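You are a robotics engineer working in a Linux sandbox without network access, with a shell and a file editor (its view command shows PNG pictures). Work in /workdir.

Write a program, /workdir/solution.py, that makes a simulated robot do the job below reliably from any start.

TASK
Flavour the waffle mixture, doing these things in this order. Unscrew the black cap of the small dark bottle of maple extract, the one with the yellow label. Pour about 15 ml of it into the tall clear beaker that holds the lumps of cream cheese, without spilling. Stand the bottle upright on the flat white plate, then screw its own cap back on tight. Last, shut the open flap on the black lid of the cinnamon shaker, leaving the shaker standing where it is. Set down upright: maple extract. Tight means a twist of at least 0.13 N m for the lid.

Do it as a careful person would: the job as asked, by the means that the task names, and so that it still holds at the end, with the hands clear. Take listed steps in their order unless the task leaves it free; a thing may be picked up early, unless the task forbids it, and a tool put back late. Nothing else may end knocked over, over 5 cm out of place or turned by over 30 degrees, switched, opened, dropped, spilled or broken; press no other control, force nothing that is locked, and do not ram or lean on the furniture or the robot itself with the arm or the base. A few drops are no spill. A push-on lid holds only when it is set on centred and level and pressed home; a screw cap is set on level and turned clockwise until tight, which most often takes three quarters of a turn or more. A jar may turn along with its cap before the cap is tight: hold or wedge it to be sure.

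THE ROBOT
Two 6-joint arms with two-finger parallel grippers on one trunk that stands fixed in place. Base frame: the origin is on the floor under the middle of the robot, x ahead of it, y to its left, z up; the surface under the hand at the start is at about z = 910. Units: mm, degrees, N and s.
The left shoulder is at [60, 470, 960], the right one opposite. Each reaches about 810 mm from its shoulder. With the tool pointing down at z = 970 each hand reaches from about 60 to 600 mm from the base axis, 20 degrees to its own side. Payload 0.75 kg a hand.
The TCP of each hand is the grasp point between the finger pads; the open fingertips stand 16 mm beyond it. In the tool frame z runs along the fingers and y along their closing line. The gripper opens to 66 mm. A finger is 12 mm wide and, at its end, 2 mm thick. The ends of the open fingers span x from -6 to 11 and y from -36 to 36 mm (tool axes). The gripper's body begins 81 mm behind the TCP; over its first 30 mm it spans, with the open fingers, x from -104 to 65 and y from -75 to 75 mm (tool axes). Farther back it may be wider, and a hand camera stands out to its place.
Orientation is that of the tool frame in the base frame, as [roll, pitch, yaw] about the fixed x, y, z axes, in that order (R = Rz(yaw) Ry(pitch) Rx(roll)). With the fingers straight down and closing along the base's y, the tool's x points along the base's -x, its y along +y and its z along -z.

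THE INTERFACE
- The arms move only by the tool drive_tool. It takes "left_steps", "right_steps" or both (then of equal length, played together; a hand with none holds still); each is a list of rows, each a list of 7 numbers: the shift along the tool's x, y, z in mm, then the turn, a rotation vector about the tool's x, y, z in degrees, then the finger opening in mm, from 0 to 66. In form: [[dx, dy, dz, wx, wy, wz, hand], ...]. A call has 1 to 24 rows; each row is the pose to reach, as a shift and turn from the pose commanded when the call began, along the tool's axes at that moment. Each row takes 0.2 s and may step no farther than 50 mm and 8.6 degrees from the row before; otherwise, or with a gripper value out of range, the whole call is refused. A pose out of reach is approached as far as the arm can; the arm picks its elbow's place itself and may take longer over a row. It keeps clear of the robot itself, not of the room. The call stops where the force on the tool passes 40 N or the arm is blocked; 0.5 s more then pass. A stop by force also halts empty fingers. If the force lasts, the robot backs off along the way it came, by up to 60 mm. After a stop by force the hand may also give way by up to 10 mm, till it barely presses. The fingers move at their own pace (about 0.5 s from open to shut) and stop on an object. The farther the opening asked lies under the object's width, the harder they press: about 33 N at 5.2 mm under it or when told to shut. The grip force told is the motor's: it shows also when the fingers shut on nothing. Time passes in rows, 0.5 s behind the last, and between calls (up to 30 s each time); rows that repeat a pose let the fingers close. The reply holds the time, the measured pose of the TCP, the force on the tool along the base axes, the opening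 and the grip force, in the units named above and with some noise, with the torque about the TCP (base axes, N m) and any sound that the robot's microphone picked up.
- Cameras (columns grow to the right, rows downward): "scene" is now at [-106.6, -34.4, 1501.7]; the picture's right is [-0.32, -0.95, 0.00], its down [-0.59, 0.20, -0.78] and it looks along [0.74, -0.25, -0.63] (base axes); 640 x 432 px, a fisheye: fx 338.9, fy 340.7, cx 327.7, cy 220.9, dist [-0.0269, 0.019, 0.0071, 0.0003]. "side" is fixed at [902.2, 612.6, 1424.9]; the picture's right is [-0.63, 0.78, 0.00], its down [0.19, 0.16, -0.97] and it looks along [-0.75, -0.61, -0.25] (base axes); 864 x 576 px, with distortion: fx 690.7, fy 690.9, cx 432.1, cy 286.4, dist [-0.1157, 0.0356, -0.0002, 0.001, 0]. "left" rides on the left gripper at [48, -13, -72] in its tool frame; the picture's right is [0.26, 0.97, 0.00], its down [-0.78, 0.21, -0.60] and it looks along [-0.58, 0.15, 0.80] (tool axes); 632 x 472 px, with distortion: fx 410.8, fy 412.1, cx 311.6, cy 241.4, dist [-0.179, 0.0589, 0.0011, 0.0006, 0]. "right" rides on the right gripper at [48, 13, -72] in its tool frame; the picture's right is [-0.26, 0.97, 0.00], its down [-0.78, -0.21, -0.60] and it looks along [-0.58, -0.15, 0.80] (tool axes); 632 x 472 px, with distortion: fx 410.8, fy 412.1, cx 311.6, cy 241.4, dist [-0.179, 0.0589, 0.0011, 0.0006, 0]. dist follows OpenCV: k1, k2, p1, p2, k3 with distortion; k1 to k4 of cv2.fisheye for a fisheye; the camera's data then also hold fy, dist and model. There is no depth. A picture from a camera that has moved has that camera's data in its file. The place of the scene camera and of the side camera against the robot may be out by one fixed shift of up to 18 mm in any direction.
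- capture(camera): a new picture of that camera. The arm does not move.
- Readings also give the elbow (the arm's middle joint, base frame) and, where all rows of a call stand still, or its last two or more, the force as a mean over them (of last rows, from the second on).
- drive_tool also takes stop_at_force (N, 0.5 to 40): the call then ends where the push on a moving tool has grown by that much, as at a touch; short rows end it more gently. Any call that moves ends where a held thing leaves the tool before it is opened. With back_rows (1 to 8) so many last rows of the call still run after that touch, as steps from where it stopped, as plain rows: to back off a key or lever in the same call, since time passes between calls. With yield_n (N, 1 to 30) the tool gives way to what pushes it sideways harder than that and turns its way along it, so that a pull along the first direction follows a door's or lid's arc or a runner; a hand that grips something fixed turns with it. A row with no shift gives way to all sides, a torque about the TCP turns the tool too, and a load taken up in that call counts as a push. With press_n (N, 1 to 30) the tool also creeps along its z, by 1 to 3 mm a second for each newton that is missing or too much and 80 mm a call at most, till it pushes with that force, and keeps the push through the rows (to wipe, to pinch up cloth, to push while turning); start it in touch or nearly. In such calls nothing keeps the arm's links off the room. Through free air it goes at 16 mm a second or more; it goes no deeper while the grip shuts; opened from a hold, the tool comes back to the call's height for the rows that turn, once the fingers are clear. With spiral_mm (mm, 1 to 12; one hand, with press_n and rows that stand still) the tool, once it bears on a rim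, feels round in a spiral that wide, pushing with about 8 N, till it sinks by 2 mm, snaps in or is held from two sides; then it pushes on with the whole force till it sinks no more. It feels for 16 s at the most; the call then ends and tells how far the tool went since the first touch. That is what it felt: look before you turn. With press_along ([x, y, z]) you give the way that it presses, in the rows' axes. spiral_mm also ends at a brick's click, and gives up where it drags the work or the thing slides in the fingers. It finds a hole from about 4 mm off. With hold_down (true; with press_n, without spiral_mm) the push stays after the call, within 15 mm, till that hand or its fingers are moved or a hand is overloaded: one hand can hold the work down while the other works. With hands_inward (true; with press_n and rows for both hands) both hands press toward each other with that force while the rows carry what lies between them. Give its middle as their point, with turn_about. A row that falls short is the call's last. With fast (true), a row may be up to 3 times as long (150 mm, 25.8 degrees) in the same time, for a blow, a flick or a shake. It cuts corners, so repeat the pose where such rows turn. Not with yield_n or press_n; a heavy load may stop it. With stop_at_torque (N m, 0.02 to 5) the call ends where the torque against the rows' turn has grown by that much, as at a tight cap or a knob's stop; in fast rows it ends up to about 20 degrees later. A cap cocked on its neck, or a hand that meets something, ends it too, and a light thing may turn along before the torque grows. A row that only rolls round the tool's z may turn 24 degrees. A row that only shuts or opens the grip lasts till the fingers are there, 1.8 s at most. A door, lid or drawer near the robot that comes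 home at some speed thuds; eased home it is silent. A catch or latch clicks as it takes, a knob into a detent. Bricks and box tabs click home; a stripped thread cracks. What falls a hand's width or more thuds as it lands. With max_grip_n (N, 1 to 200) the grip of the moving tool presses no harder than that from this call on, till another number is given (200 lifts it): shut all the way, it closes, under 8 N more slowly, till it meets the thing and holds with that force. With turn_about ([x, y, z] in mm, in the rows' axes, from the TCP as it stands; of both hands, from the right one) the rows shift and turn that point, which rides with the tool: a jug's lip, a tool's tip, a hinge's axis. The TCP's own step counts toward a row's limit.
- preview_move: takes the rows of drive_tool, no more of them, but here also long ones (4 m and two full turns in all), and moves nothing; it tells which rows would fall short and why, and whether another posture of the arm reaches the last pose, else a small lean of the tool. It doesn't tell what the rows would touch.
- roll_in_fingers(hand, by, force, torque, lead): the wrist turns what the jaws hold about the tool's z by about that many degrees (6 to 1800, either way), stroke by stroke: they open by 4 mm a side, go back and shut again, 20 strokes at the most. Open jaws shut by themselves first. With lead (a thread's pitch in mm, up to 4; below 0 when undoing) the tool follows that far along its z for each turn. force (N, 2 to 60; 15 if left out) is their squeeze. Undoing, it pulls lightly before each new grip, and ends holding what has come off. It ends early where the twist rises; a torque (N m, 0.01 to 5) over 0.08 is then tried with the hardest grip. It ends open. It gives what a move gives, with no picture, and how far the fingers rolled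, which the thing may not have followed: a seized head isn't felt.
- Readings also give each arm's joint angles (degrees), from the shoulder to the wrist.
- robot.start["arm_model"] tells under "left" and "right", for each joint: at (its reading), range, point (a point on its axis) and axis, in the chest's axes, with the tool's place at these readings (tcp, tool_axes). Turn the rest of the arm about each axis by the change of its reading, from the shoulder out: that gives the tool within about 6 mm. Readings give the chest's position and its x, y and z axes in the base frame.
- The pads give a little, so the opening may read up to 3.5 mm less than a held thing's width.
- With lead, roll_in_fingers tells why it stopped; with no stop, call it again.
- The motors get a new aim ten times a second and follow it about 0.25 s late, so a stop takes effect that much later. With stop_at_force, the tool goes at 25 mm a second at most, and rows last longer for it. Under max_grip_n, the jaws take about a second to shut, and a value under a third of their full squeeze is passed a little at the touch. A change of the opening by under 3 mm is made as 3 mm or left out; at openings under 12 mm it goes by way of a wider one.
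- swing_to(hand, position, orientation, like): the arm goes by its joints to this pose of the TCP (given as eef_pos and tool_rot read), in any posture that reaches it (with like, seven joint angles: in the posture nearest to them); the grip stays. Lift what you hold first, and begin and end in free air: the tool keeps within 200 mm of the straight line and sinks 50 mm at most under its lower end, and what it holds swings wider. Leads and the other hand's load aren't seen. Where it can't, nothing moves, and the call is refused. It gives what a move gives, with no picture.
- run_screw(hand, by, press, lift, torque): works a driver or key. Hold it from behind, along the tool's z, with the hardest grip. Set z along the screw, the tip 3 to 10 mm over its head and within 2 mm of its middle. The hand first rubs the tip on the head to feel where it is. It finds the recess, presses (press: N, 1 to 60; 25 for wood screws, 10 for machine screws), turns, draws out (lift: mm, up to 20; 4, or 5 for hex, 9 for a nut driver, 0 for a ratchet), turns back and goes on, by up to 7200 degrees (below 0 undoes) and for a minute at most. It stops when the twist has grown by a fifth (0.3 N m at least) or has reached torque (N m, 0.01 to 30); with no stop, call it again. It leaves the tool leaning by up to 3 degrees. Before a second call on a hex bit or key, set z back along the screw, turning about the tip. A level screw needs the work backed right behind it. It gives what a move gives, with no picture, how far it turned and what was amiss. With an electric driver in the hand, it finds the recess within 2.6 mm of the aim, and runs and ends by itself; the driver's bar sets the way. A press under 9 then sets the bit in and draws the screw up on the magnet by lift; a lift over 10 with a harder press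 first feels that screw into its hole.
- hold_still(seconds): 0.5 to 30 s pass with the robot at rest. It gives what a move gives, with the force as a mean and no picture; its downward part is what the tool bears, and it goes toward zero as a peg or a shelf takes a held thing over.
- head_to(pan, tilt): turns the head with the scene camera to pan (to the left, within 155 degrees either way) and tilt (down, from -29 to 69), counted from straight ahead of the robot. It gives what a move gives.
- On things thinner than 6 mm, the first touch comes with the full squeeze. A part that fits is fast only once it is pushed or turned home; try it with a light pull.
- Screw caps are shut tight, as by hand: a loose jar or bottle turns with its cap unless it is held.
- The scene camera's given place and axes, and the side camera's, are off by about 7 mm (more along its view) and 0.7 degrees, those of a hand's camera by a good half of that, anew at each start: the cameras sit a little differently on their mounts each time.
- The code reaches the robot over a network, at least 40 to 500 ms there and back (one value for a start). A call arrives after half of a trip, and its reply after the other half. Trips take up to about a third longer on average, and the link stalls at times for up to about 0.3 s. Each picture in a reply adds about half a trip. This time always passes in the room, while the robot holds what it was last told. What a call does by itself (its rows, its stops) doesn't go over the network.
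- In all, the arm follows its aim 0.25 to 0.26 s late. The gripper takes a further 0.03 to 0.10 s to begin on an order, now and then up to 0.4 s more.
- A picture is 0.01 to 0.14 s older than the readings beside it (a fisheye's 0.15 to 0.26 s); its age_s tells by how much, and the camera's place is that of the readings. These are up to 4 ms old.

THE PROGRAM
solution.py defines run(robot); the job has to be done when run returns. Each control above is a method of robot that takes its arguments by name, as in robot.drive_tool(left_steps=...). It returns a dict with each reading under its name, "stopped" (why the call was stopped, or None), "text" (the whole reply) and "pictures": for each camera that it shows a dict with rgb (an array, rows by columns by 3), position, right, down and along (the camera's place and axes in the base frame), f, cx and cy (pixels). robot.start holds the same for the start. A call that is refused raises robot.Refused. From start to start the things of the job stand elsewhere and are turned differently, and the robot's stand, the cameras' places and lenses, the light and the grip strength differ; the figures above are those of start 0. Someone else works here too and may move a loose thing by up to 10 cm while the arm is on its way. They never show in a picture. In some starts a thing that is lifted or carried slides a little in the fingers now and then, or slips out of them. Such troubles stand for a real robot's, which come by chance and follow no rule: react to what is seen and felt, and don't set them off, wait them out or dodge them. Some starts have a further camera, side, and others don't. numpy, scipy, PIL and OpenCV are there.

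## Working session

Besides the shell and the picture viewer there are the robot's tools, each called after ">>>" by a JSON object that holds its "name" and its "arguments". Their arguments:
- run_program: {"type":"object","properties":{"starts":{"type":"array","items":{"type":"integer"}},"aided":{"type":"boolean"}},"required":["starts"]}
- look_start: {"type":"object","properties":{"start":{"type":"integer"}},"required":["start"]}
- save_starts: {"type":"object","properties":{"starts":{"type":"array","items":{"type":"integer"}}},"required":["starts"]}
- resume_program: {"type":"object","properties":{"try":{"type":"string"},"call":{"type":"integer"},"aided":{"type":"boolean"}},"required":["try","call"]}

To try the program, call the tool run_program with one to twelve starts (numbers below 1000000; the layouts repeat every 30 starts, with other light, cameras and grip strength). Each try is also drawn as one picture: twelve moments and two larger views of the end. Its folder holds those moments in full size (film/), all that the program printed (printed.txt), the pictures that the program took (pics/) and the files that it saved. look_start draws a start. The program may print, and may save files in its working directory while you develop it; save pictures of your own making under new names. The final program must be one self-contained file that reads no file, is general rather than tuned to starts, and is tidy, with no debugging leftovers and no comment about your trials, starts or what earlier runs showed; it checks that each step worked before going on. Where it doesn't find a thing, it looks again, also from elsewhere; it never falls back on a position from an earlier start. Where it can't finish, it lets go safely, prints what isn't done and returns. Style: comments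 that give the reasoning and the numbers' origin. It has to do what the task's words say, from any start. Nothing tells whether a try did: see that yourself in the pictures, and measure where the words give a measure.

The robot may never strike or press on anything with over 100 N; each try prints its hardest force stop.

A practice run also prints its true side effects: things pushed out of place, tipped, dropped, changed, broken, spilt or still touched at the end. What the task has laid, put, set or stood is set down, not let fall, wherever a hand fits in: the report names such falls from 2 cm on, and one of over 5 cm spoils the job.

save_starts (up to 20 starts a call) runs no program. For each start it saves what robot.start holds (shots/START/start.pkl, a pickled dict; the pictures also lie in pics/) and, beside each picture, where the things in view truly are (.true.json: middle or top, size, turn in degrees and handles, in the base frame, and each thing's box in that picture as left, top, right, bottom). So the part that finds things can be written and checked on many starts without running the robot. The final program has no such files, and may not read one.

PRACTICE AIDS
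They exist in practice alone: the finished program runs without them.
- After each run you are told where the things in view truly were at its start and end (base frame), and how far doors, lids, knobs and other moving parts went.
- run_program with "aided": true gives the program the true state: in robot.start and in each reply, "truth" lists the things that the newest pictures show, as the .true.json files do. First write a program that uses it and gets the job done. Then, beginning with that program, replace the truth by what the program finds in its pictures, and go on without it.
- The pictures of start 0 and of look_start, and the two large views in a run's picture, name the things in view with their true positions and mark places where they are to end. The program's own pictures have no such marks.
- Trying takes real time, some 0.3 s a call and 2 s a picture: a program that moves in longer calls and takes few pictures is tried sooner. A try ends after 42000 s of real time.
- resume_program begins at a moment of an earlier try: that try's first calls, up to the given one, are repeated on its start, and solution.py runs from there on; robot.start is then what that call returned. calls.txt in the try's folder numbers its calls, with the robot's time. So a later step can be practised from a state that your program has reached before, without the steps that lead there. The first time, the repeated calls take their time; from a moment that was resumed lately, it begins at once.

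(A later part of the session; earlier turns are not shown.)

>>> {"name": "run_program", "arguments": {"starts": [34,35,36,37,43,44,47,50,51,53,54,59], "aided": true}}

```text
start 34: the program ran to its end; ended at 94 s after 71 calls; force stops 0; side effects: extract is still touched; extract/cap is still touched; picture: runs/079_start34/film.png
truly, at the start (base frame, mm): maple extract bottle middle [296.0, -269.0, 955.0], turned 83.0 degrees; mixing beaker middle [340.0, -63.0, 1005.0], turned -180.0 degrees; side plate middle [345.0, -424.0, 920.0], turned -66.0 degrees; cinnamon shaker flap middle [379.0, 130.0, 1055.0], turned to 88.0 degrees (shut 0.0, open 110.0); lid middle [296.0, -269.0, 995.0], turned 83.0 degrees; tongs middle [514.0, -481.0, 925.0], turned -90.0 degrees; cereal bowl middle [564.0, 327.0, 962.0], turned -90.0 degrees; cinnamon shaker cap middle [380.0, 130.0, 1029.0], turned -90.0 degrees; stick blender middle [575.0, -391.0, 940.0], turned -90.0 degrees; blender button middle [575.0, -282.0, 969.0], slid to -0.0 (shut 0.0, open 3.0); cinnamon shaker middle [380.0, 130.0, 972.0], turned -90.0 degrees; left gadget drawer middle [447.0, -343.0, 758.0], slid to 0.0 (shut 0.0, open 360.0)
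truly, at the end (base frame, mm): maple extract bottle middle [110.0, -32.0, 1026.0], turned 36.0 degrees; mixing beaker middle [340.0, -63.0, 1005.0], turned -180.0 degrees; side plate middle [345.0, -424.0, 920.0], turned -66.0 degrees; cinnamon shaker flap middle [379.0, 130.0, 1055.0], turned to 88.0 degrees (shut 0.0, open 110.0); lid middle [374.0, -556.0, 990.0], turned 127.0 degrees; tongs middle [514.0, -481.0, 925.0], turned -90.0 degrees; cream cheese slice middle [340.0, -49.0, 971.0]; cream cheese lump middle [344.0, -63.0, 939.0]; paper towel middle [640.0, -688.0, 911.0], its own corners [[503.0, -618.0, 911.0], [508.0, -768.0, 911.0], [777.0, -758.0, 911.0], [772.0, -608.0, 911.0]], 100% lying open; stick blender middle [575.0, -391.0, 940.0], turned -90.0 degrees; cinnamon shaker middle [380.0, 130.0, 972.0], turned -90.0 degrees; right gadget drawer middle [447.0, -749.0, 758.0], slid to 0.0 (shut 0.0, open 360.0); cinnamon shaker cap middle [380.0, 130.0, 1029.0], turned -90.0 degrees; left gadget drawer middle [447.0, -343.0, 758.0], slid to 0.0 (shut 0.0, open 360.0); blender button middle [575.0, -282.0, 969.0], slid to -0.0 (shut 0.0, open 3.0); sweetener bottle cap middle [518.0, -65.0, 917.0], turned -90.0 degrees
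truly, parts that move: cinnamon shaker flap turns from 0 (shut) to 110 (open) degrees: 88 at the start, 88 to 88 on the way, 88 at the end; blender button slides from 0 (shut) to 3 (open) mm: -0 at the start, -0 to -0 on the way, -0 at the end; left gadget drawer slides from 0 (shut) to 360 (open) mm: 0 at the start, 0 to 0 on the way, 0 at the end; cutlery drawer slides from 0 (shut) to 360 (open) mm: 0 at the start, 0 to 0 on the way, 0 at the end; right gadget drawer slides from 0 (shut) to 360 (open) mm: 0 at the start, 0 to 0 on the way, 0 at the end
^^^^^^^^^^^^^^^^^^
TypeError: _sd2() got an unexpected keyword argument 'pitch'

start 35: the program ran to its end; ended at 113 s after 83 calls; force stops 0; side effects: extract is still touched; extract/cap is still touched; picture: runs/079_start35/film.png
truly, at the start (base frame, mm): maple extract bottle middle [349.0, -127.0, 955.0], turned -50.0 degrees; mixing beaker middle [424.0, 46.0, 1005.0], turned -7.0 degrees; side plate middle [327.0, -289.0, 920.0], turned -146.0 degrees; cinnamon shaker flap middle [379.0, 180.0, 1055.0], turned to 88.0 degrees (shut 0.0, open 110.0); tongs middle [514.0, -431.0, 925.0], turned -90.0 degrees; cinnamon shaker cap middle [380.0, 180.0, 1029.0], turned -90.0 degrees; cereal bowl middle [564.0, 377.0, 962.0], turned -90.0 degrees; cinnamon shaker middle [380.0, 180.0, 972.0], turned -90.0 degrees; lid middle [349.0, -127.0, 995.0], turned -50.0 degrees; stick blender middle [575.0, -341.0, 940.0], turned -90.0 degrees; blender button middle [575.0, -232.0, 969.0], slid to -0.0 (shut 0.0, open 3.0)
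truly, at the end (base frame, mm): maple extract bottle middle [118.0, -37.0, 1043.0], turned -148.0 degrees; mixing beaker middle [424.0, 46.0, 1005.0], turned -7.0 degrees; side plate middle [327.0, -289.0, 920.0], turned -146.0 degrees; cinnamon shaker flap middle [379.0, 180.0, 1055.0], turned to 88.0 degrees (shut 0.0, open 110.0); lid middle [438.0, -262.0, 991.0], turned 11.0 degrees; blender button middle [575.0, -232.0, 969.0], slid to -0.0 (shut 0.0, open 3.0); stick blender middle [575.0, -341.0, 940.0], turned -90.0 degrees; tongs middle [514.0, -431.0, 925.0], turned -90.0 degrees; left gadget drawer middle [447.0, -293.0, 758.0], slid to 0.0 (shut 0.0, open 360.0); blender cord middle [695.0, -213.0, 931.0]; sweetener bottle cap middle [518.0, -15.0, 917.0], turned -90.0 degrees; cream cheese slice middle [422.0, 31.0, 971.0]; cream cheese lump middle [420.0, 46.0, 939.0]; berry cup middle [703.0, -55.0, 938.0], turned -90.0 degrees; cinnamon shaker cap middle [380.0, 180.0, 1029.0], turned -90.0 degrees; cinnamon shaker middle [380.0, 180.0, 972.0], turned -90.0 degrees
truly, parts that move: cinnamon shaker flap turns from 0 (shut) to 110 (open) degrees: 88 at the start, 88 to 88 on the way, 88 at the end; blender button slides from 0 (shut) to 3 (open) mm: -0 at the start, -0 to -0 on the way, -0 at the end; left gadget drawer slides from 0 (shut) to 360 (open) mm: 0 at the start, 0 to 0 on the way, 0 at the end; cutlery drawer slides from 0 (shut) to 360 (open) mm: 0 at the start, 0 to 0 on the way, 0 at the end
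^^^^^^^^^^^^^^^^^^
TypeError: _sd2() got an unexpected keyword argument 'pitch'

start 36: the program ran to its end; ended at 63 s after 52 calls; force stops 0; side effects: extract is still touched; picture: runs/079_start36/film.png
truly, at the start (base frame, mm): maple extract bottle middle [355.0, -183.0, 955.0], turned -11.0 degrees; mixing beaker middle [326.0, 47.0, 1005.0], turned -166.0 degrees; side plate middle [390.0, -313.0, 920.0], turned 90.0 degrees; cinnamon shaker flap middle [379.0, 180.0, 1055.0], turned to 88.0 degrees (shut 0.0, open 110.0); tongs middle [514.0, -431.0, 925.0], turned -90.0 degrees; cinnamon shaker cap middle [380.0, 180.0, 1029.0], turned -90.0 degrees; lid middle [355.0, -183.0, 995.0], turned -11.0 degrees; cereal bowl middle [564.0, 377.0, 962.0], turned -90.0 degrees; cinnamon shaker middle [380.0, 180.0, 972.0], turned -90.0 degrees; stick blender middle [575.0, -341.0, 940.0], turned -90.0 degrees; blender button middle [575.0, -232.0, 969.0], slid to -0.0 (shut 0.0, open 3.0)
truly, at the end (base frame, mm): maple extract bottle middle [129.0, -26.0, 1037.0], turned -63.0 degrees; mixing beaker middle [326.0, 47.0, 1005.0], turned -166.0 degrees; side plate middle [390.0, -313.0, 920.0], turned 90.0 degrees; cinnamon shaker flap middle [379.0, 180.0, 1055.0], turned to 88.0 degrees (shut 0.0, open 110.0); lid middle [131.0, -23.0, 1077.0], turned -50.0 degrees; cream cheese slice middle [323.0, 61.0, 971.0]; cream cheese lump middle [330.0, 48.0, 939.0]; cinnamon shaker cap middle [380.0, 180.0, 1029.0], turned -90.0 degrees; cinnamon shaker middle [380.0, 180.0, 972.0], turned -90.0 degrees; sweetener bottle cap middle [518.0, -15.0, 917.0], turned -90.0 degrees
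truly, parts that move: cinnamon shaker flap turns from 0 (shut) to 110 (open) degrees: 88 at the start, 88 to 88 on the way, 88 at the end; blender button slides from 0 (shut) to 3 (open) mm: -0 at the start, -0 to -0 on the way, -0 at the end; left gadget drawer slides from 0 (shut) to 360 (open) mm: 0 at the start, 0 to 0 on the way, 0 at the end; cutlery drawer slides from 0 (shut) to 360 (open) mm: 0 at the start, 0 to 0 on the way, 0 at the end
d has lost what it held")
<run_path>.Lost: the right hand has lost what it held

start 37: the program ran to its end; ended at 120 s after 77 calls; force stops 0; side effects: extract is still touched; picture: runs/079_start37/film.png
truly, at the start (base frame, mm): maple extract bottle middle [374.0, -193.0, 955.0], turned -5.0 degrees; mixing beaker middle [416.0, 36.0, 1005.0], turned 116.0 degrees; side plate middle [329.0, -374.0, 920.0], turned 100.0 degrees; cinnamon shaker flap middle [379.0, 180.0, 1055.0], turned to 88.0 degrees (shut 0.0, open 110.0); tongs middle [514.0, -431.0, 925.0], turned -90.0 degrees; cinnamon shaker cap middle [380.0, 180.0, 1029.0], turned -90.0 degrees; lid middle [374.0, -193.0, 995.0], turned -5.0 degrees; cereal bowl middle [564.0, 377.0, 962.0], turned -90.0 degrees; cinnamon shaker middle [380.0, 180.0, 972.0], turned -90.0 degrees; stick blender middle [575.0, -341.0, 940.0], turned -90.0 degrees; blender button middle [575.0, -232.0, 969.0], slid to -0.0 (shut 0.0, open 3.0)
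truly, at the end (base frame, mm): maple extract bottle middle [112.0, -30.0, 1023.0], turned -53.0 degrees; mixing beaker middle [416.0, 36.0, 1005.0], turned 116.0 degrees; side plate middle [329.0, -374.0, 920.0], turned 100.0 degrees; cinnamon shaker flap middle [379.0, 180.0, 1055.0], turned to 88.0 degrees (shut 0.0, open 110.0); blender beater disc middle [575.0, -517.0, 940.0], turned to -0.0 degrees (shut 0.0, open 360.0); tongs middle [514.0, -431.0, 925.0], turned -90.0 degrees; lid middle [339.0, -480.0, 919.0], turned 37.0 degrees; paper towel middle [640.0, -638.0, 911.0], its own corners [[503.0, -568.0, 911.0], [508.0, -718.0, 911.0], [777.0, -708.0, 911.0], [772.0, -558.0, 911.0]], 100% lying open; stick blender middle [575.0, -341.0, 940.0], turned -90.0 degrees; blender button middle [575.0, -232.0, 969.0], slid to -0.0 (shut 0.0, open 3.0); cream cheese lump middle [418.0, 33.0, 939.0]; cream cheese slice middle [429.0, 42.0, 971.0]; cinnamon shaker middle [380.0, 180.0, 972.0], turned -90.0 degrees; cinnamon shaker cap middle [380.0, 180.0, 1029.0], turned -90.0 degrees; right gadget drawer middle [447.0, -699.0, 758.0], slid to 0.0 (shut 0.0, open 360.0); left gadget drawer middle [447.0, -293.0, 758.0], slid to 0.0 (shut 0.0, open 360.0)
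truly, parts that move: cinnamon shaker flap turns from 0 (shut) to 110 (open) degrees: 88 at the start, 88 to 88 on the way, 88 at the end; blender button slides from 0 (shut) to 3 (open) mm: -0 at the start, -0 to -0 on the way, -0 at the end; left gadget drawer slides from 0 (shut) to 360 (open) mm: 0 at the start, 0 to 0 on the way, 0 at the end; cutlery drawer slides from 0 (shut) to 360 (open) mm: 0 at the start, 0 to 0 on the way, 0 at the end; right gadget drawer slides from 0 (shut) to 360 (open) mm: 0 at the start, 0 to 0 on the way, 0 at the end; blender beater disc turns from 0 (shut) to 360 (open) degrees: -0 at the start, -0 to -0 on the way, -0 at the end
(f"cannot find the {name} again")
<run_path>.Trouble: cannot find the cap again

start 43: the program ran to its end; ended at 98 s after 81 calls; force stops 0; side effects: extract is still touched; extract/cap is still touched; picture: runs/079_start43/film.png
truly, at the start (base frame, mm): maple extract bottle middle [299.0, -184.0, 955.0], turned 91.0 degrees; mixing beaker middle [370.0, -47.0, 1005.0], turned -70.0 degrees; side plate middle [347.0, -331.0, 920.0], turned 28.0 degrees; cinnamon shaker flap middle [379.0, 130.0, 1055.0], turned to 88.0 degrees (shut 0.0, open 110.0); tongs middle [514.0, -481.0, 925.0], turned -90.0 degrees; lid middle [299.0, -184.0, 995.0], turned 91.0 degrees; cereal bowl middle [564.0, 327.0, 962.0], turned -90.0 degrees; cinnamon shaker cap middle [380.0, 130.0, 1029.0], turned -90.0 degrees; stick blender middle [575.0, -391.0, 940.0], turned -90.0 degrees; blender button middle [575.0, -282.0, 969.0], slid to -0.0 (shut 0.0, open 3.0); cinnamon shaker middle [380.0, 130.0, 972.0], turned -90.0 degrees; left gadget drawer middle [447.0, -343.0, 758.0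], slid to 0.0 (shut 0.0, open 360.0)
truly, at the end (base frame, mm): maple extract bottle middle [120.0, -44.0, 1037.0], turned 78.0 degrees; mixing beaker middle [370.0, -47.0, 1005.0], turned -70.0 degrees; side plate middle [347.0, -331.0, 920.0], turned 28.0 degrees; cinnamon shaker flap middle [379.0, 130.0, 1055.0], turned to 88.0 degrees (shut 0.0, open 110.0); lid middle [360.0, -604.0, 989.0], turned 166.0 degrees; tongs middle [514.0, -481.0, 925.0], turned -90.0 degrees; cream cheese slice middle [357.0, -51.0, 971.0]; cream cheese lump middle [369.0, -43.0, 939.0]; right gadget drawer middle [447.0, -749.0, 758.0], slid to 0.0 (shut 0.0, open 360.0); paper towel middle [640.0, -688.0, 911.0], its own corners [[503.0, -618.0, 911.0], [508.0, -768.0, 911.0], [777.0, -758.0, 911.0], [772.0, -608.0, 911.0]], 100% lying open; cinnamon shaker cap middle [380.0, 130.0, 1029.0], turned -90.0 degrees; cinnamon shaker middle [380.0, 130.0, 972.0], turned -90.0 degrees; stick blender middle [575.0, -391.0, 940.0], turned -90.0 degrees; left gadget drawer middle [447.0, -343.0, 758.0], slid to 0.0 (shut 0.0, open 360.0); blender button middle [575.0, -282.0, 969.0], slid to -0.0 (shut 0.0, open 3.0); sweetener bottle cap middle [518.0, -65.0, 917.0], turned -90.0 degrees
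truly, parts that move: cinnamon shaker flap turns from 0 (shut) to 110 (open) degrees: 88 at the start, 88 to 88 on the way, 88 at the end; blender button slides from 0 (shut) to 3 (open) mm: -0 at the start, -0 to -0 on the way, -0 at the end; left gadget drawer slides from 0 (shut) to 360 (open) mm: 0 at the start, 0 to 0 on the way, 0 at the end; cutlery drawer slides from 0 (shut) to 360 (open) mm: 0 at the start, 0 to 0 on the way, 0 at the end; right gadget drawer slides from 0 (shut) to 360 (open) mm: 0 at the start, 0 to 0 on the way, 0 at the end
^^^^^^^^^^^^^^^^^^
TypeError: _sd2() got an unexpected keyword argument 'pitch'

start 44: the program ran to its end; ended at 101 s after 79 calls; force stops 0; side effects: extract is still touched; extract/cap is still touched; picture: runs/079_start44/film.png
truly, at the start (base frame, mm): maple extract bottle middle [419.0, -144.0, 955.0], turned -23.0 degrees; mixing beaker middle [382.0, 33.0, 1005.0], turned -138.0 degrees; side plate middle [400.0, -334.0, 920.0], turned -30.0 degrees; cinnamon shaker flap middle [429.0, 180.0, 1055.0], turned to 88.0 degrees (shut 0.0, open 110.0); cinnamon shaker cap middle [430.0, 180.0, 1029.0], turned -90.0 degrees; tongs middle [564.0, -431.0, 925.0], turned -90.0 degrees; cinnamon shaker middle [430.0, 180.0, 972.0], turned -90.0 degrees; lid middle [419.0, -144.0, 995.0], turned -23.0 degrees; cereal bowl middle [614.0, 377.0, 962.0], turned -90.0 degrees; stick blender middle [625.0, -341.0, 940.0], turned -90.0 degrees; blender button middle [625.0, -232.0, 969.0], slid to -0.0 (shut 0.0, open 3.0)
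truly, at the end (base frame, mm): maple extract bottle middle [116.0, -37.0, 1048.0], turned -72.0 degrees; mixing beaker middle [382.0, 33.0, 1005.0], turned -138.0 degrees; side plate middle [400.0, -334.0, 920.0], turned -30.0 degrees; cinnamon shaker flap middle [429.0, 180.0, 1055.0], turned to 88.0 degrees (shut 0.0, open 110.0); lid middle [480.0, -451.0, 992.0], turned 140.0 degrees; tongs middle [564.0, -431.0, 925.0], turned -90.0 degrees; stick blender middle [625.0, -341.0, 940.0], turned -90.0 degrees; blender button middle [625.0, -232.0, 969.0], slid to -0.0 (shut 0.0, open 3.0); cream cheese slice middle [373.0, 44.0, 971.0]; left gadget drawer middle [497.0, -293.0, 758.0], slid to 0.0 (shut 0.0, open 360.0); cream cheese lump middle [385.0, 36.0, 939.0]; paper towel middle [690.0, -638.0, 911.0], its own corners [[553.0, -568.0, 911.0], [558.0, -718.0, 911.0], [827.0, -708.0, 911.0], [822.0, -558.0, 911.0]], 100% lying open; right gadget drawer middle [497.0, -699.0, 758.0], slid to 0.0 (shut 0.0, open 360.0); blender cord middle [745.0, -213.0, 931.0]; cinnamon shaker cap middle [430.0, 180.0, 1029.0], turned -90.0 degrees; cinnamon shaker middle [430.0, 180.0, 972.0], turned -90.0 degrees
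truly, parts that move: cinnamon shaker flap turns from 0 (shut) to 110 (open) degrees: 88 at the start, 88 to 88 on the way, 88 at the end; blender button slides from 0 (shut) to 3 (open) mm: -0 at the start, -0 to -0 on the way, -0 at the end; left gadget drawer slides from 0 (shut) to 360 (open) mm: 0 at the start, 0 to 0 on the way, 0 at the end; right gadget drawer slides from 0 (shut) to 360 (open) mm: 0 at the start, 0 to 0 on the way, 0 at the end
^^^^^^^^^^^^^^^^^^
TypeError: _sd2() got an unexpected keyword argument 'pitch'

start 47: the program ran to its end; ended at 107 s after 74 calls; force stops 0; side effects: extract is still touched; extract/cap is still touched; picture: runs/079_start47/film.png
truly, at the start (base frame, mm): maple extract bottle middle [313.0, -133.0, 955.0], turned 116.0 degrees; mixing beaker middle [428.0, -2.0, 1005.0], turned -163.0 degrees; side plate middle [434.0, -389.0, 920.0], turned -98.0 degrees; cinnamon shaker flap middle [429.0, 130.0, 1055.0], turned to 88.0 degrees (shut 0.0, open 110.0); tongs middle [564.0, -481.0, 925.0], turned -90.0 degrees; lid middle [313.0, -133.0, 995.0], turned 116.0 degrees; cinnamon shaker cap middle [430.0, 130.0, 1029.0], turned -90.0 degrees; cereal bowl middle [614.0, 327.0, 962.0], turned -90.0 degrees; cinnamon shaker middle [430.0, 130.0, 972.0], turned -90.0 degrees; stick blender middle [625.0, -391.0, 940.0], turned -90.0 degrees; blender button middle [625.0, -282.0, 969.0], slid to -0.0 (shut 0.0, open 3.0)
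truly, at the end (base frame, mm): maple extract bottle middle [107.0, -34.0, 1035.0], turned 25.0 degrees; mixing beaker middle [428.0, -2.0, 1005.0], turned -163.0 degrees; side plate middle [434.0, -389.0, 920.0], turned -98.0 degrees; cinnamon shaker flap middle [429.0, 130.0, 1055.0], turned to 88.0 degrees (shut 0.0, open 110.0); lid middle [362.0, -541.0, 993.0], turned 7.0 degrees; tongs middle [564.0, -481.0, 925.0], turned -90.0 degrees; cream cheese slice middle [424.0, 12.0, 971.0]; cream cheese lump middle [432.0, -1.0, 939.0]; left gadget drawer middle [497.0, -343.0, 758.0], slid to 0.0 (shut 0.0, open 360.0); stick blender middle [625.0, -391.0, 940.0], turned -90.0 degrees; right gadget drawer middle [497.0, -749.0, 758.0], slid to 0.0 (shut 0.0, open 360.0); cinnamon shaker middle [430.0, 130.0, 972.0], turned -90.0 degrees; cinnamon shaker cap middle [430.0, 130.0, 1029.0], turned -90.0 degrees; blender button middle [625.0, -282.0, 969.0], slid to -0.0 (shut 0.0, open 3.0); paper towel middle [690.0, -688.0, 911.0], its own corners [[553.0, -618.0, 911.0], [558.0, -768.0, 911.0], [827.0, -758.0, 911.0], [822.0, -608.0, 911.0]], 100% lying open
truly, parts that move: cinnamon shaker flap turns from 0 (shut) to 110 (open) degrees: 88 at the start, 88 to 88 on the way, 88 at the end; blender button slides from 0 (shut) to 3 (open) mm: -0 at the start, -0 to -0 on the way, -0 at the end; left gadget drawer slides from 0 (shut) to 360 (open) mm: 0 at the start, 0 to 0 on the way, 0 at the end; cutlery drawer slides from 0 (shut) to 360 (open) mm: 0 at the start, 0 to 0 on the way, 0 at the end; right gadget drawer slides from 0 (shut) to 360 (open) mm: 0 at the start, 0 to 0 on the way, 0 at the end
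^^^^^^^^^^^^^^^^^^
TypeError: _sd2() got an unexpected keyword argument 'pitch'

start 50: the program ran to its end; ended at 101 s after 75 calls; force stops 0; side effects: extract is still touched; extract/cap is still touched; picture: runs/079_start50/film.png
truly, at the start (base frame, mm): maple extract bottle middle [415.0, -137.0, 955.0], turned 50.0 degrees; mixing beaker middle [383.0, 33.0, 1005.0], turned 106.0 degrees; side plate middle [354.0, -367.0, 920.0], turned -158.0 degrees; cinnamon shaker flap middle [379.0, 180.0, 1055.0], turned to 88.0 degrees (shut 0.0, open 110.0); tongs middle [514.0, -431.0, 925.0], turned -90.0 degrees; cinnamon shaker cap middle [380.0, 180.0, 1029.0], turned -90.0 degrees; cereal bowl middle [564.0, 377.0, 962.0], turned -90.0 degrees; cinnamon shaker middle [380.0, 180.0, 972.0], turned -90.0 degrees; lid middle [415.0, -137.0, 995.0], turned 50.0 degrees; stick blender middle [575.0, -341.0, 940.0], turned -90.0 degrees; blender button middle [575.0, -232.0, 969.0], slid to -0.0 (shut 0.0, open 3.0)
truly, at the end (base frame, mm): maple extract bottle middle [116.0, -37.0, 1035.0], turned -1.0 degrees; mixing beaker middle [383.0, 33.0, 1005.0], turned 106.0 degrees; side plate middle [354.0, -367.0, 920.0], turned -158.0 degrees; cinnamon shaker flap middle [379.0, 180.0, 1055.0], turned to 88.0 degrees (shut 0.0, open 110.0); lid middle [452.0, -319.0, 988.0], turned 171.0 degrees; tongs middle [514.0, -431.0, 925.0], turned -90.0 degrees; stick blender middle [575.0, -341.0, 940.0], turned -90.0 degrees; blender button middle [575.0, -232.0, 969.0], slid to -0.0 (shut 0.0, open 3.0); left gadget drawer middle [447.0, -293.0, 758.0], slid to 0.0 (shut 0.0, open 360.0); blender cord middle [695.0, -213.0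, 931.0]; cream cheese lump middle [384.0, 29.0, 939.0]; cream cheese slice middle [397.0, 36.0, 971.0]; sweetener bottle cap middle [518.0, -15.0, 917.0], turned -90.0 degrees; cinnamon shaker middle [380.0, 180.0, 972.0], turned -90.0 degrees; cinnamon shaker cap middle [380.0, 180.0, 1029.0], turned -90.0 degrees; berry cup middle [703.0, -55.0, 938.0], turned -90.0 degrees
truly, parts that move: cinnamon shaker flap turns from 0 (shut) to 110 (open) degrees: 88 at the start, 88 to 88 on the way, 88 at the end; blender button slides from 0 (shut) to 3 (open) mm: -0 at the start, -0 to -0 on the way, -0 at the end; left gadget drawer slides from 0 (shut) to 360 (open) mm: 0 at the start, 0 to 0 on the way, 0 at the end; cutlery drawer slides from 0 (shut) to 360 (open) mm: 0 at the start, 0 to 0 on the way, 0 at the end
^^^^^^^^^^^^^^^^^^
TypeError: _sd2() got an unexpected keyword argument 'pitch'

start 51: the program ran to its end; ended at 112 s after 69 calls; force stops 0; side effects: extract is still touched; extract/cap is still touched; picture: runs/079_start51/film.png
truly, at the start (base frame, mm): maple extract bottle middle [415.0, -130.0, 955.0], turned -16.0 degrees; mixing beaker middle [433.0, 71.0, 1005.0], turned 98.0 degrees; side plate middle [402.0, -390.0, 920.0], turned -146.0 degrees; cinnamon shaker flap middle [429.0, 180.0, 1055.0], turned to 88.0 degrees (shut 0.0, open 110.0); cinnamon shaker cap middle [430.0, 180.0, 1029.0], turned -90.0 degrees; tongs middle [564.0, -431.0, 925.0], turned -90.0 degrees; cinnamon shaker middle [430.0, 180.0, 972.0], turned -90.0 degrees; cereal bowl middle [614.0, 377.0, 962.0], turned -90.0 degrees; lid middle [415.0, -130.0, 995.0], turned -16.0 degrees; stick blender middle [625.0, -341.0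, 940.0], turned -90.0 degrees; blender button middle [625.0, -232.0, 969.0], slid to -0.0 (shut 0.0, open 3.0)
truly, at the end (base frame, mm): maple extract bottle middle [120.0, -39.0, 1042.0], turned -67.0 degrees; mixing beaker middle [433.0, 71.0, 1005.0], turned 98.0 degrees; side plate middle [402.0, -390.0, 920.0], turned -146.0 degrees; cinnamon shaker flap middle [429.0, 180.0, 1055.0], turned to 88.0 degrees (shut 0.0, open 110.0); lid middle [424.0, -373.0, 997.0], turned -174.0 degrees; tongs middle [564.0, -431.0, 925.0], turned -90.0 degrees; stick blender middle [625.0, -341.0, 940.0], turned -90.0 degrees; blender button middle [625.0, -232.0, 969.0], slid to -0.0 (shut 0.0, open 3.0); left gadget drawer middle [497.0, -293.0, 758.0], slid to 0.0 (shut 0.0, open 360.0); cream cheese lump middle [434.0, 67.0, 939.0]; cream cheese slice middle [448.0, 73.0, 971.0]; blender cord middle [745.0, -213.0, 931.0]; cinnamon shaker cap middle [430.0, 180.0, 1029.0], turned -90.0 degrees; cinnamon shaker middle [430.0, 180.0, 972.0], turned -90.0 degrees; paper towel middle [690.0, -638.0, 911.0], its own corners [[553.0, -568.0, 911.0], [558.0, -718.0, 911.0], [827.0, -708.0, 911.0], [822.0, -558.0, 911.0]], 100% lying open; sweetener bottle cap middle [568.0, -15.0, 917.0], turned -90.0 degrees
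truly, parts that move: cinnamon shaker flap turns from 0 (shut) to 110 (open) degrees: 88 at the start, 88 to 88 on the way, 88 at the end; blender button slides from 0 (shut) to 3 (open) mm: -0 at the start, -0 to -0 on the way, -0 at the end; left gadget drawer slides from 0 (shut) to 360 (open) mm: 0 at the start, 0 to 0 on the way, 0 at the end; right gadget drawer slides from 0 (shut) to 360 (open) mm: 0 at the start, 0 to 0 on the way, 0 at the end
^^^^^^^^^^^^^^^^^^
TypeError: _sd2() got an unexpected keyword argument 'pitch'

start 53: the program ran to its end; ended at 121 s after 85 calls; force stops 0; side effects: extract is still touched; extract/cap is still touched; picture: runs/079_start53/film.png
truly, at the start (base frame, mm): maple extract bottle middle [395.0, -147.0, 955.0], turned 108.0 degrees; mixing beaker middle [382.0, 47.0, 1005.0], turned -60.0 degrees; side plate middle [334.0, -384.0, 920.0], turned 163.0 degrees; cinnamon shaker flap middle [379.0, 180.0, 1055.0], turned to 88.0 degrees (shut 0.0, open 110.0); tongs middle [514.0, -431.0, 925.0], turned -90.0 degrees; cinnamon shaker cap middle [380.0, 180.0, 1029.0], turned -90.0 degrees; cereal bowl middle [564.0, 377.0, 962.0], turned -90.0 degrees; cinnamon shaker middle [380.0, 180.0, 972.0], turned -90.0 degrees; lid middle [395.0, -147.0, 995.0], turned 108.0 degrees; stick blender middle [575.0, -341.0, 940.0], turned -90.0 degrees; blender button middle [575.0, -232.0, 969.0], slid to -0.0 (shut 0.0, open 3.0)
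truly, at the end (base frame, mm): maple extract bottle middle [95.0, -27.0, 1036.0], turned 60.0 degrees; mixing beaker middle [382.0, 47.0, 1005.0], turned -60.0 degrees; side plate middle [334.0, -384.0, 920.0], turned 163.0 degrees; cinnamon shaker flap middle [379.0, 180.0, 1055.0], turned to 88.0 degrees (shut 0.0, open 110.0); lid middle [400.0, -563.0, 989.0], turned -42.0 degrees; tongs middle [514.0, -431.0, 925.0], turned -90.0 degrees; paper towel middle [640.0, -638.0, 911.0], its own corners [[503.0, -568.0, 911.0], [508.0, -718.0, 911.0], [777.0, -708.0, 911.0], [772.0, -558.0, 911.0]], 100% lying open; right gadget drawer middle [447.0, -699.0, 758.0], slid to 0.0 (shut 0.0, open 360.0); cream cheese slice middle [369.0, 40.0, 971.0]; cream cheese lump middle [380.0, 50.0, 939.0]; stick blender middle [575.0, -341.0, 940.0], turned -90.0 degrees; cinnamon shaker middle [380.0, 180.0, 972.0], turned -90.0 degrees; cinnamon shaker cap middle [380.0, 180.0, 1029.0], turned -90.0 degrees; left gadget drawer middle [447.0, -293.0, 758.0], slid to 0.0 (shut 0.0, open 360.0); blender button middle [575.0, -232.0, 969.0], slid to -0.0 (shut 0.0, open 3.0); sweetener bottle cap middle [518.0, -15.0, 917.0], turned -90.0 degrees
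truly, parts that move: cinnamon shaker flap turns from 0 (shut) to 110 (open) degrees: 88 at the start, 88 to 88 on the way, 88 at the end; blender button slides from 0 (shut) to 3 (open) mm: -0 at the start, -0 to -0 on the way, -0 at the end; left gadget drawer slides from 0 (shut) to 360 (open) mm: 0 at the start, 0 to 0 on the way, 0 at the end; cutlery drawer slides from 0 (shut) to 360 (open) mm: 0 at the start, 0 to 0 on the way, 0 at the end; right gadget drawer slides from 0 (shut) to 360 (open) mm: 0 at the start, 0 to 0 on the way, 0 at the end
^^^^^^^^^^^^^^^^^^
TypeError: _sd2() got an unexpected keyword argument 'pitch'

start 54: the program ran to its end; ended at 139 s after 96 calls; force stops 0; side effects: extract/cap on the floor; extract is still touched; picture: runs/079_start54/film.png
truly, at the start (base frame, mm): maple extract bottle middle [479.0, -46.0, 955.0], turned -179.0 degrees; mixing beaker middle [529.0, 135.0, 1005.0], turned -67.0 degrees; side plate middle [552.0, -226.0, 920.0], turned 43.0 degrees; cinnamon shaker flap middle [579.0, 280.0, 1055.0], turned to 88.0 degrees (shut 0.0, open 110.0); cinnamon shaker cap middle [580.0, 280.0, 1029.0], turned -90.0 degrees; cinnamon shaker middle [580.0, 280.0, 972.0], turned -90.0 degrees; cream cheese slice middle [515.0, 130.0, 971.0]
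truly, at the end (base frame, mm): maple extract bottle middle [103.0, -29.0, 1038.0], turned 122.0 degrees; mixing beaker middle [529.0, 135.0, 1005.0], turned -67.0 degrees; side plate middle [552.0, -226.0, 920.0], turned 43.0 degrees; cinnamon shaker flap middle [579.0, 280.0, 1055.0], turned to 88.0 degrees (shut 0.0, open 110.0); cream cheese slice middle [515.0, 130.0, 971.0]; cream cheese lump middle [527.0, 139.0, 939.0]; left gadget drawer middle [647.0, -193.0, 758.0], slid to 0.0 (shut 0.0, open 360.0); blender button middle [775.0, -132.0, 969.0], slid to -0.0 (shut 0.0, open 3.0); sweetener bottle cap middle [718.0, 85.0, 917.0], turned -90.0 degrees
truly, parts that move: cinnamon shaker flap turns from 0 (shut) to 110 (open) degrees: 88 at the start, 88 to 88 on the way, 88 at the end; blender button slides from 0 (shut) to 3 (open) mm: -0 at the start, -0 to -0 on the way, -0 at the end; left gadget drawer slides from 0 (shut) to 360 (open) mm: 0 at the start, 0 to 0 on the way, 0 at the end; cutlery drawer slides from 0 (shut) to 360 (open) mm: 0 at the start, 0 to 0 on the way, 0 at the end; right gadget drawer slides from 0 (shut) to 360 (open) mm: 0 at the start, 0 to 0 on the way, 0 at the end
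(f"cannot find the {name} again")
<run_path>.Trouble: cannot find the cap again

start 59: the program ran to its end; ended at 98 s after 62 calls; force stops 0; side effects: extract/cap on the floor; extract is still touched; picture: runs/079_start59/film.png
truly, at the start (base frame, mm): maple extract bottle middle [464.0, -146.0, 955.0], turned -146.0 degrees; mixing beaker middle [345.0, 57.0, 1005.0], turned -170.0 degrees; side plate middle [365.0, -314.0, 920.0], turned 179.0 degrees; cinnamon shaker flap middle [379.0, 180.0, 1055.0], turned to 88.0 degrees (shut 0.0, open 110.0); tongs middle [514.0, -431.0, 925.0], turned -90.0 degrees; cinnamon shaker cap middle [380.0, 180.0, 1029.0], turned -90.0 degrees; cereal bowl middle [564.0, 377.0, 962.0], turned -90.0 degrees; cinnamon shaker middle [380.0, 180.0, 972.0], turned -90.0 degrees; lid middle [464.0, -146.0, 995.0], turned -146.0 degrees; stick blender middle [575.0, -341.0, 940.0], turned -90.0 degrees; blender button middle [575.0, -232.0, 969.0], slid to -0.0 (shut 0.0, open 3.0); cream cheese slice middle [343.0, 72.0, 971.0]
truly, at the end (base frame, mm): maple extract bottle middle [108.0, -36.0, 1049.0], turned 169.0 degrees; mixing beaker middle [345.0, 57.0, 1005.0], turned -170.0 degrees; side plate middle [365.0, -314.0, 920.0], turned 179.0 degrees; cinnamon shaker flap middle [379.0, 180.0, 1055.0], turned to 88.0 degrees (shut 0.0, open 110.0); blender beater disc middle [575.0, -517.0, 940.0], turned to -0.0 degrees (shut 0.0, open 360.0); tongs middle [514.0, -431.0, 925.0], turned -90.0 degrees; cream cheese slice middle [343.0, 72.0, 971.0]; paper towel middle [640.0, -638.0, 911.0], its own corners [[503.0, -568.0, 911.0], [508.0, -718.0, 911.0], [777.0, -708.0, 911.0],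 [772.0, -558.0, 911.0]], 100% lying open; cream cheese lump middle [349.0, 58.0, 939.0]; stick blender middle [575.0, -341.0, 940.0], turned -90.0 degrees; blender button middle [575.0, -232.0, 969.0], slid to -0.0 (shut 0.0, open 3.0); cinnamon shaker cap middle [380.0, 180.0, 1029.0], turned -90.0 degrees; cinnamon shaker middle [380.0, 180.0, 972.0], turned -90.0 degrees; right gadget drawer middle [447.0, -699.0, 758.0], slid to 0.0 (shut 0.0, open 360.0); left gadget drawer middle [447.0, -293.0, 758.0], slid to 0.0 (shut 0.0, open 360.0); measuring jug middle [840.0, -550.0, 982.0], turned 110.0 degrees
truly, parts that move: cinnamon shaker flap turns from 0 (shut) to 110 (open) degrees: 88 at the start, 88 to 88 on the way, 88 at the end; blender button slides from 0 (shut) to 3 (open) mm: -0 at the start, -0 to -0 on the way, -0 at the end; left gadget drawer slides from 0 (shut) to 360 (open) mm: 0 at the start, 0 to 0 on the way, 0 at the end; right gadget drawer slides from 0 (shut) to 360 (open) mm: 0 at the start, 0 to 0 on the way, 0 at the end; blender beater disc turns from 0 (shut) to 360 (open) degrees: -0 at the start, -0 to -0 on the way, -0 at the end
(f"cannot find the {name} again")
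<run_path>.Trouble: cannot find the cap again
```

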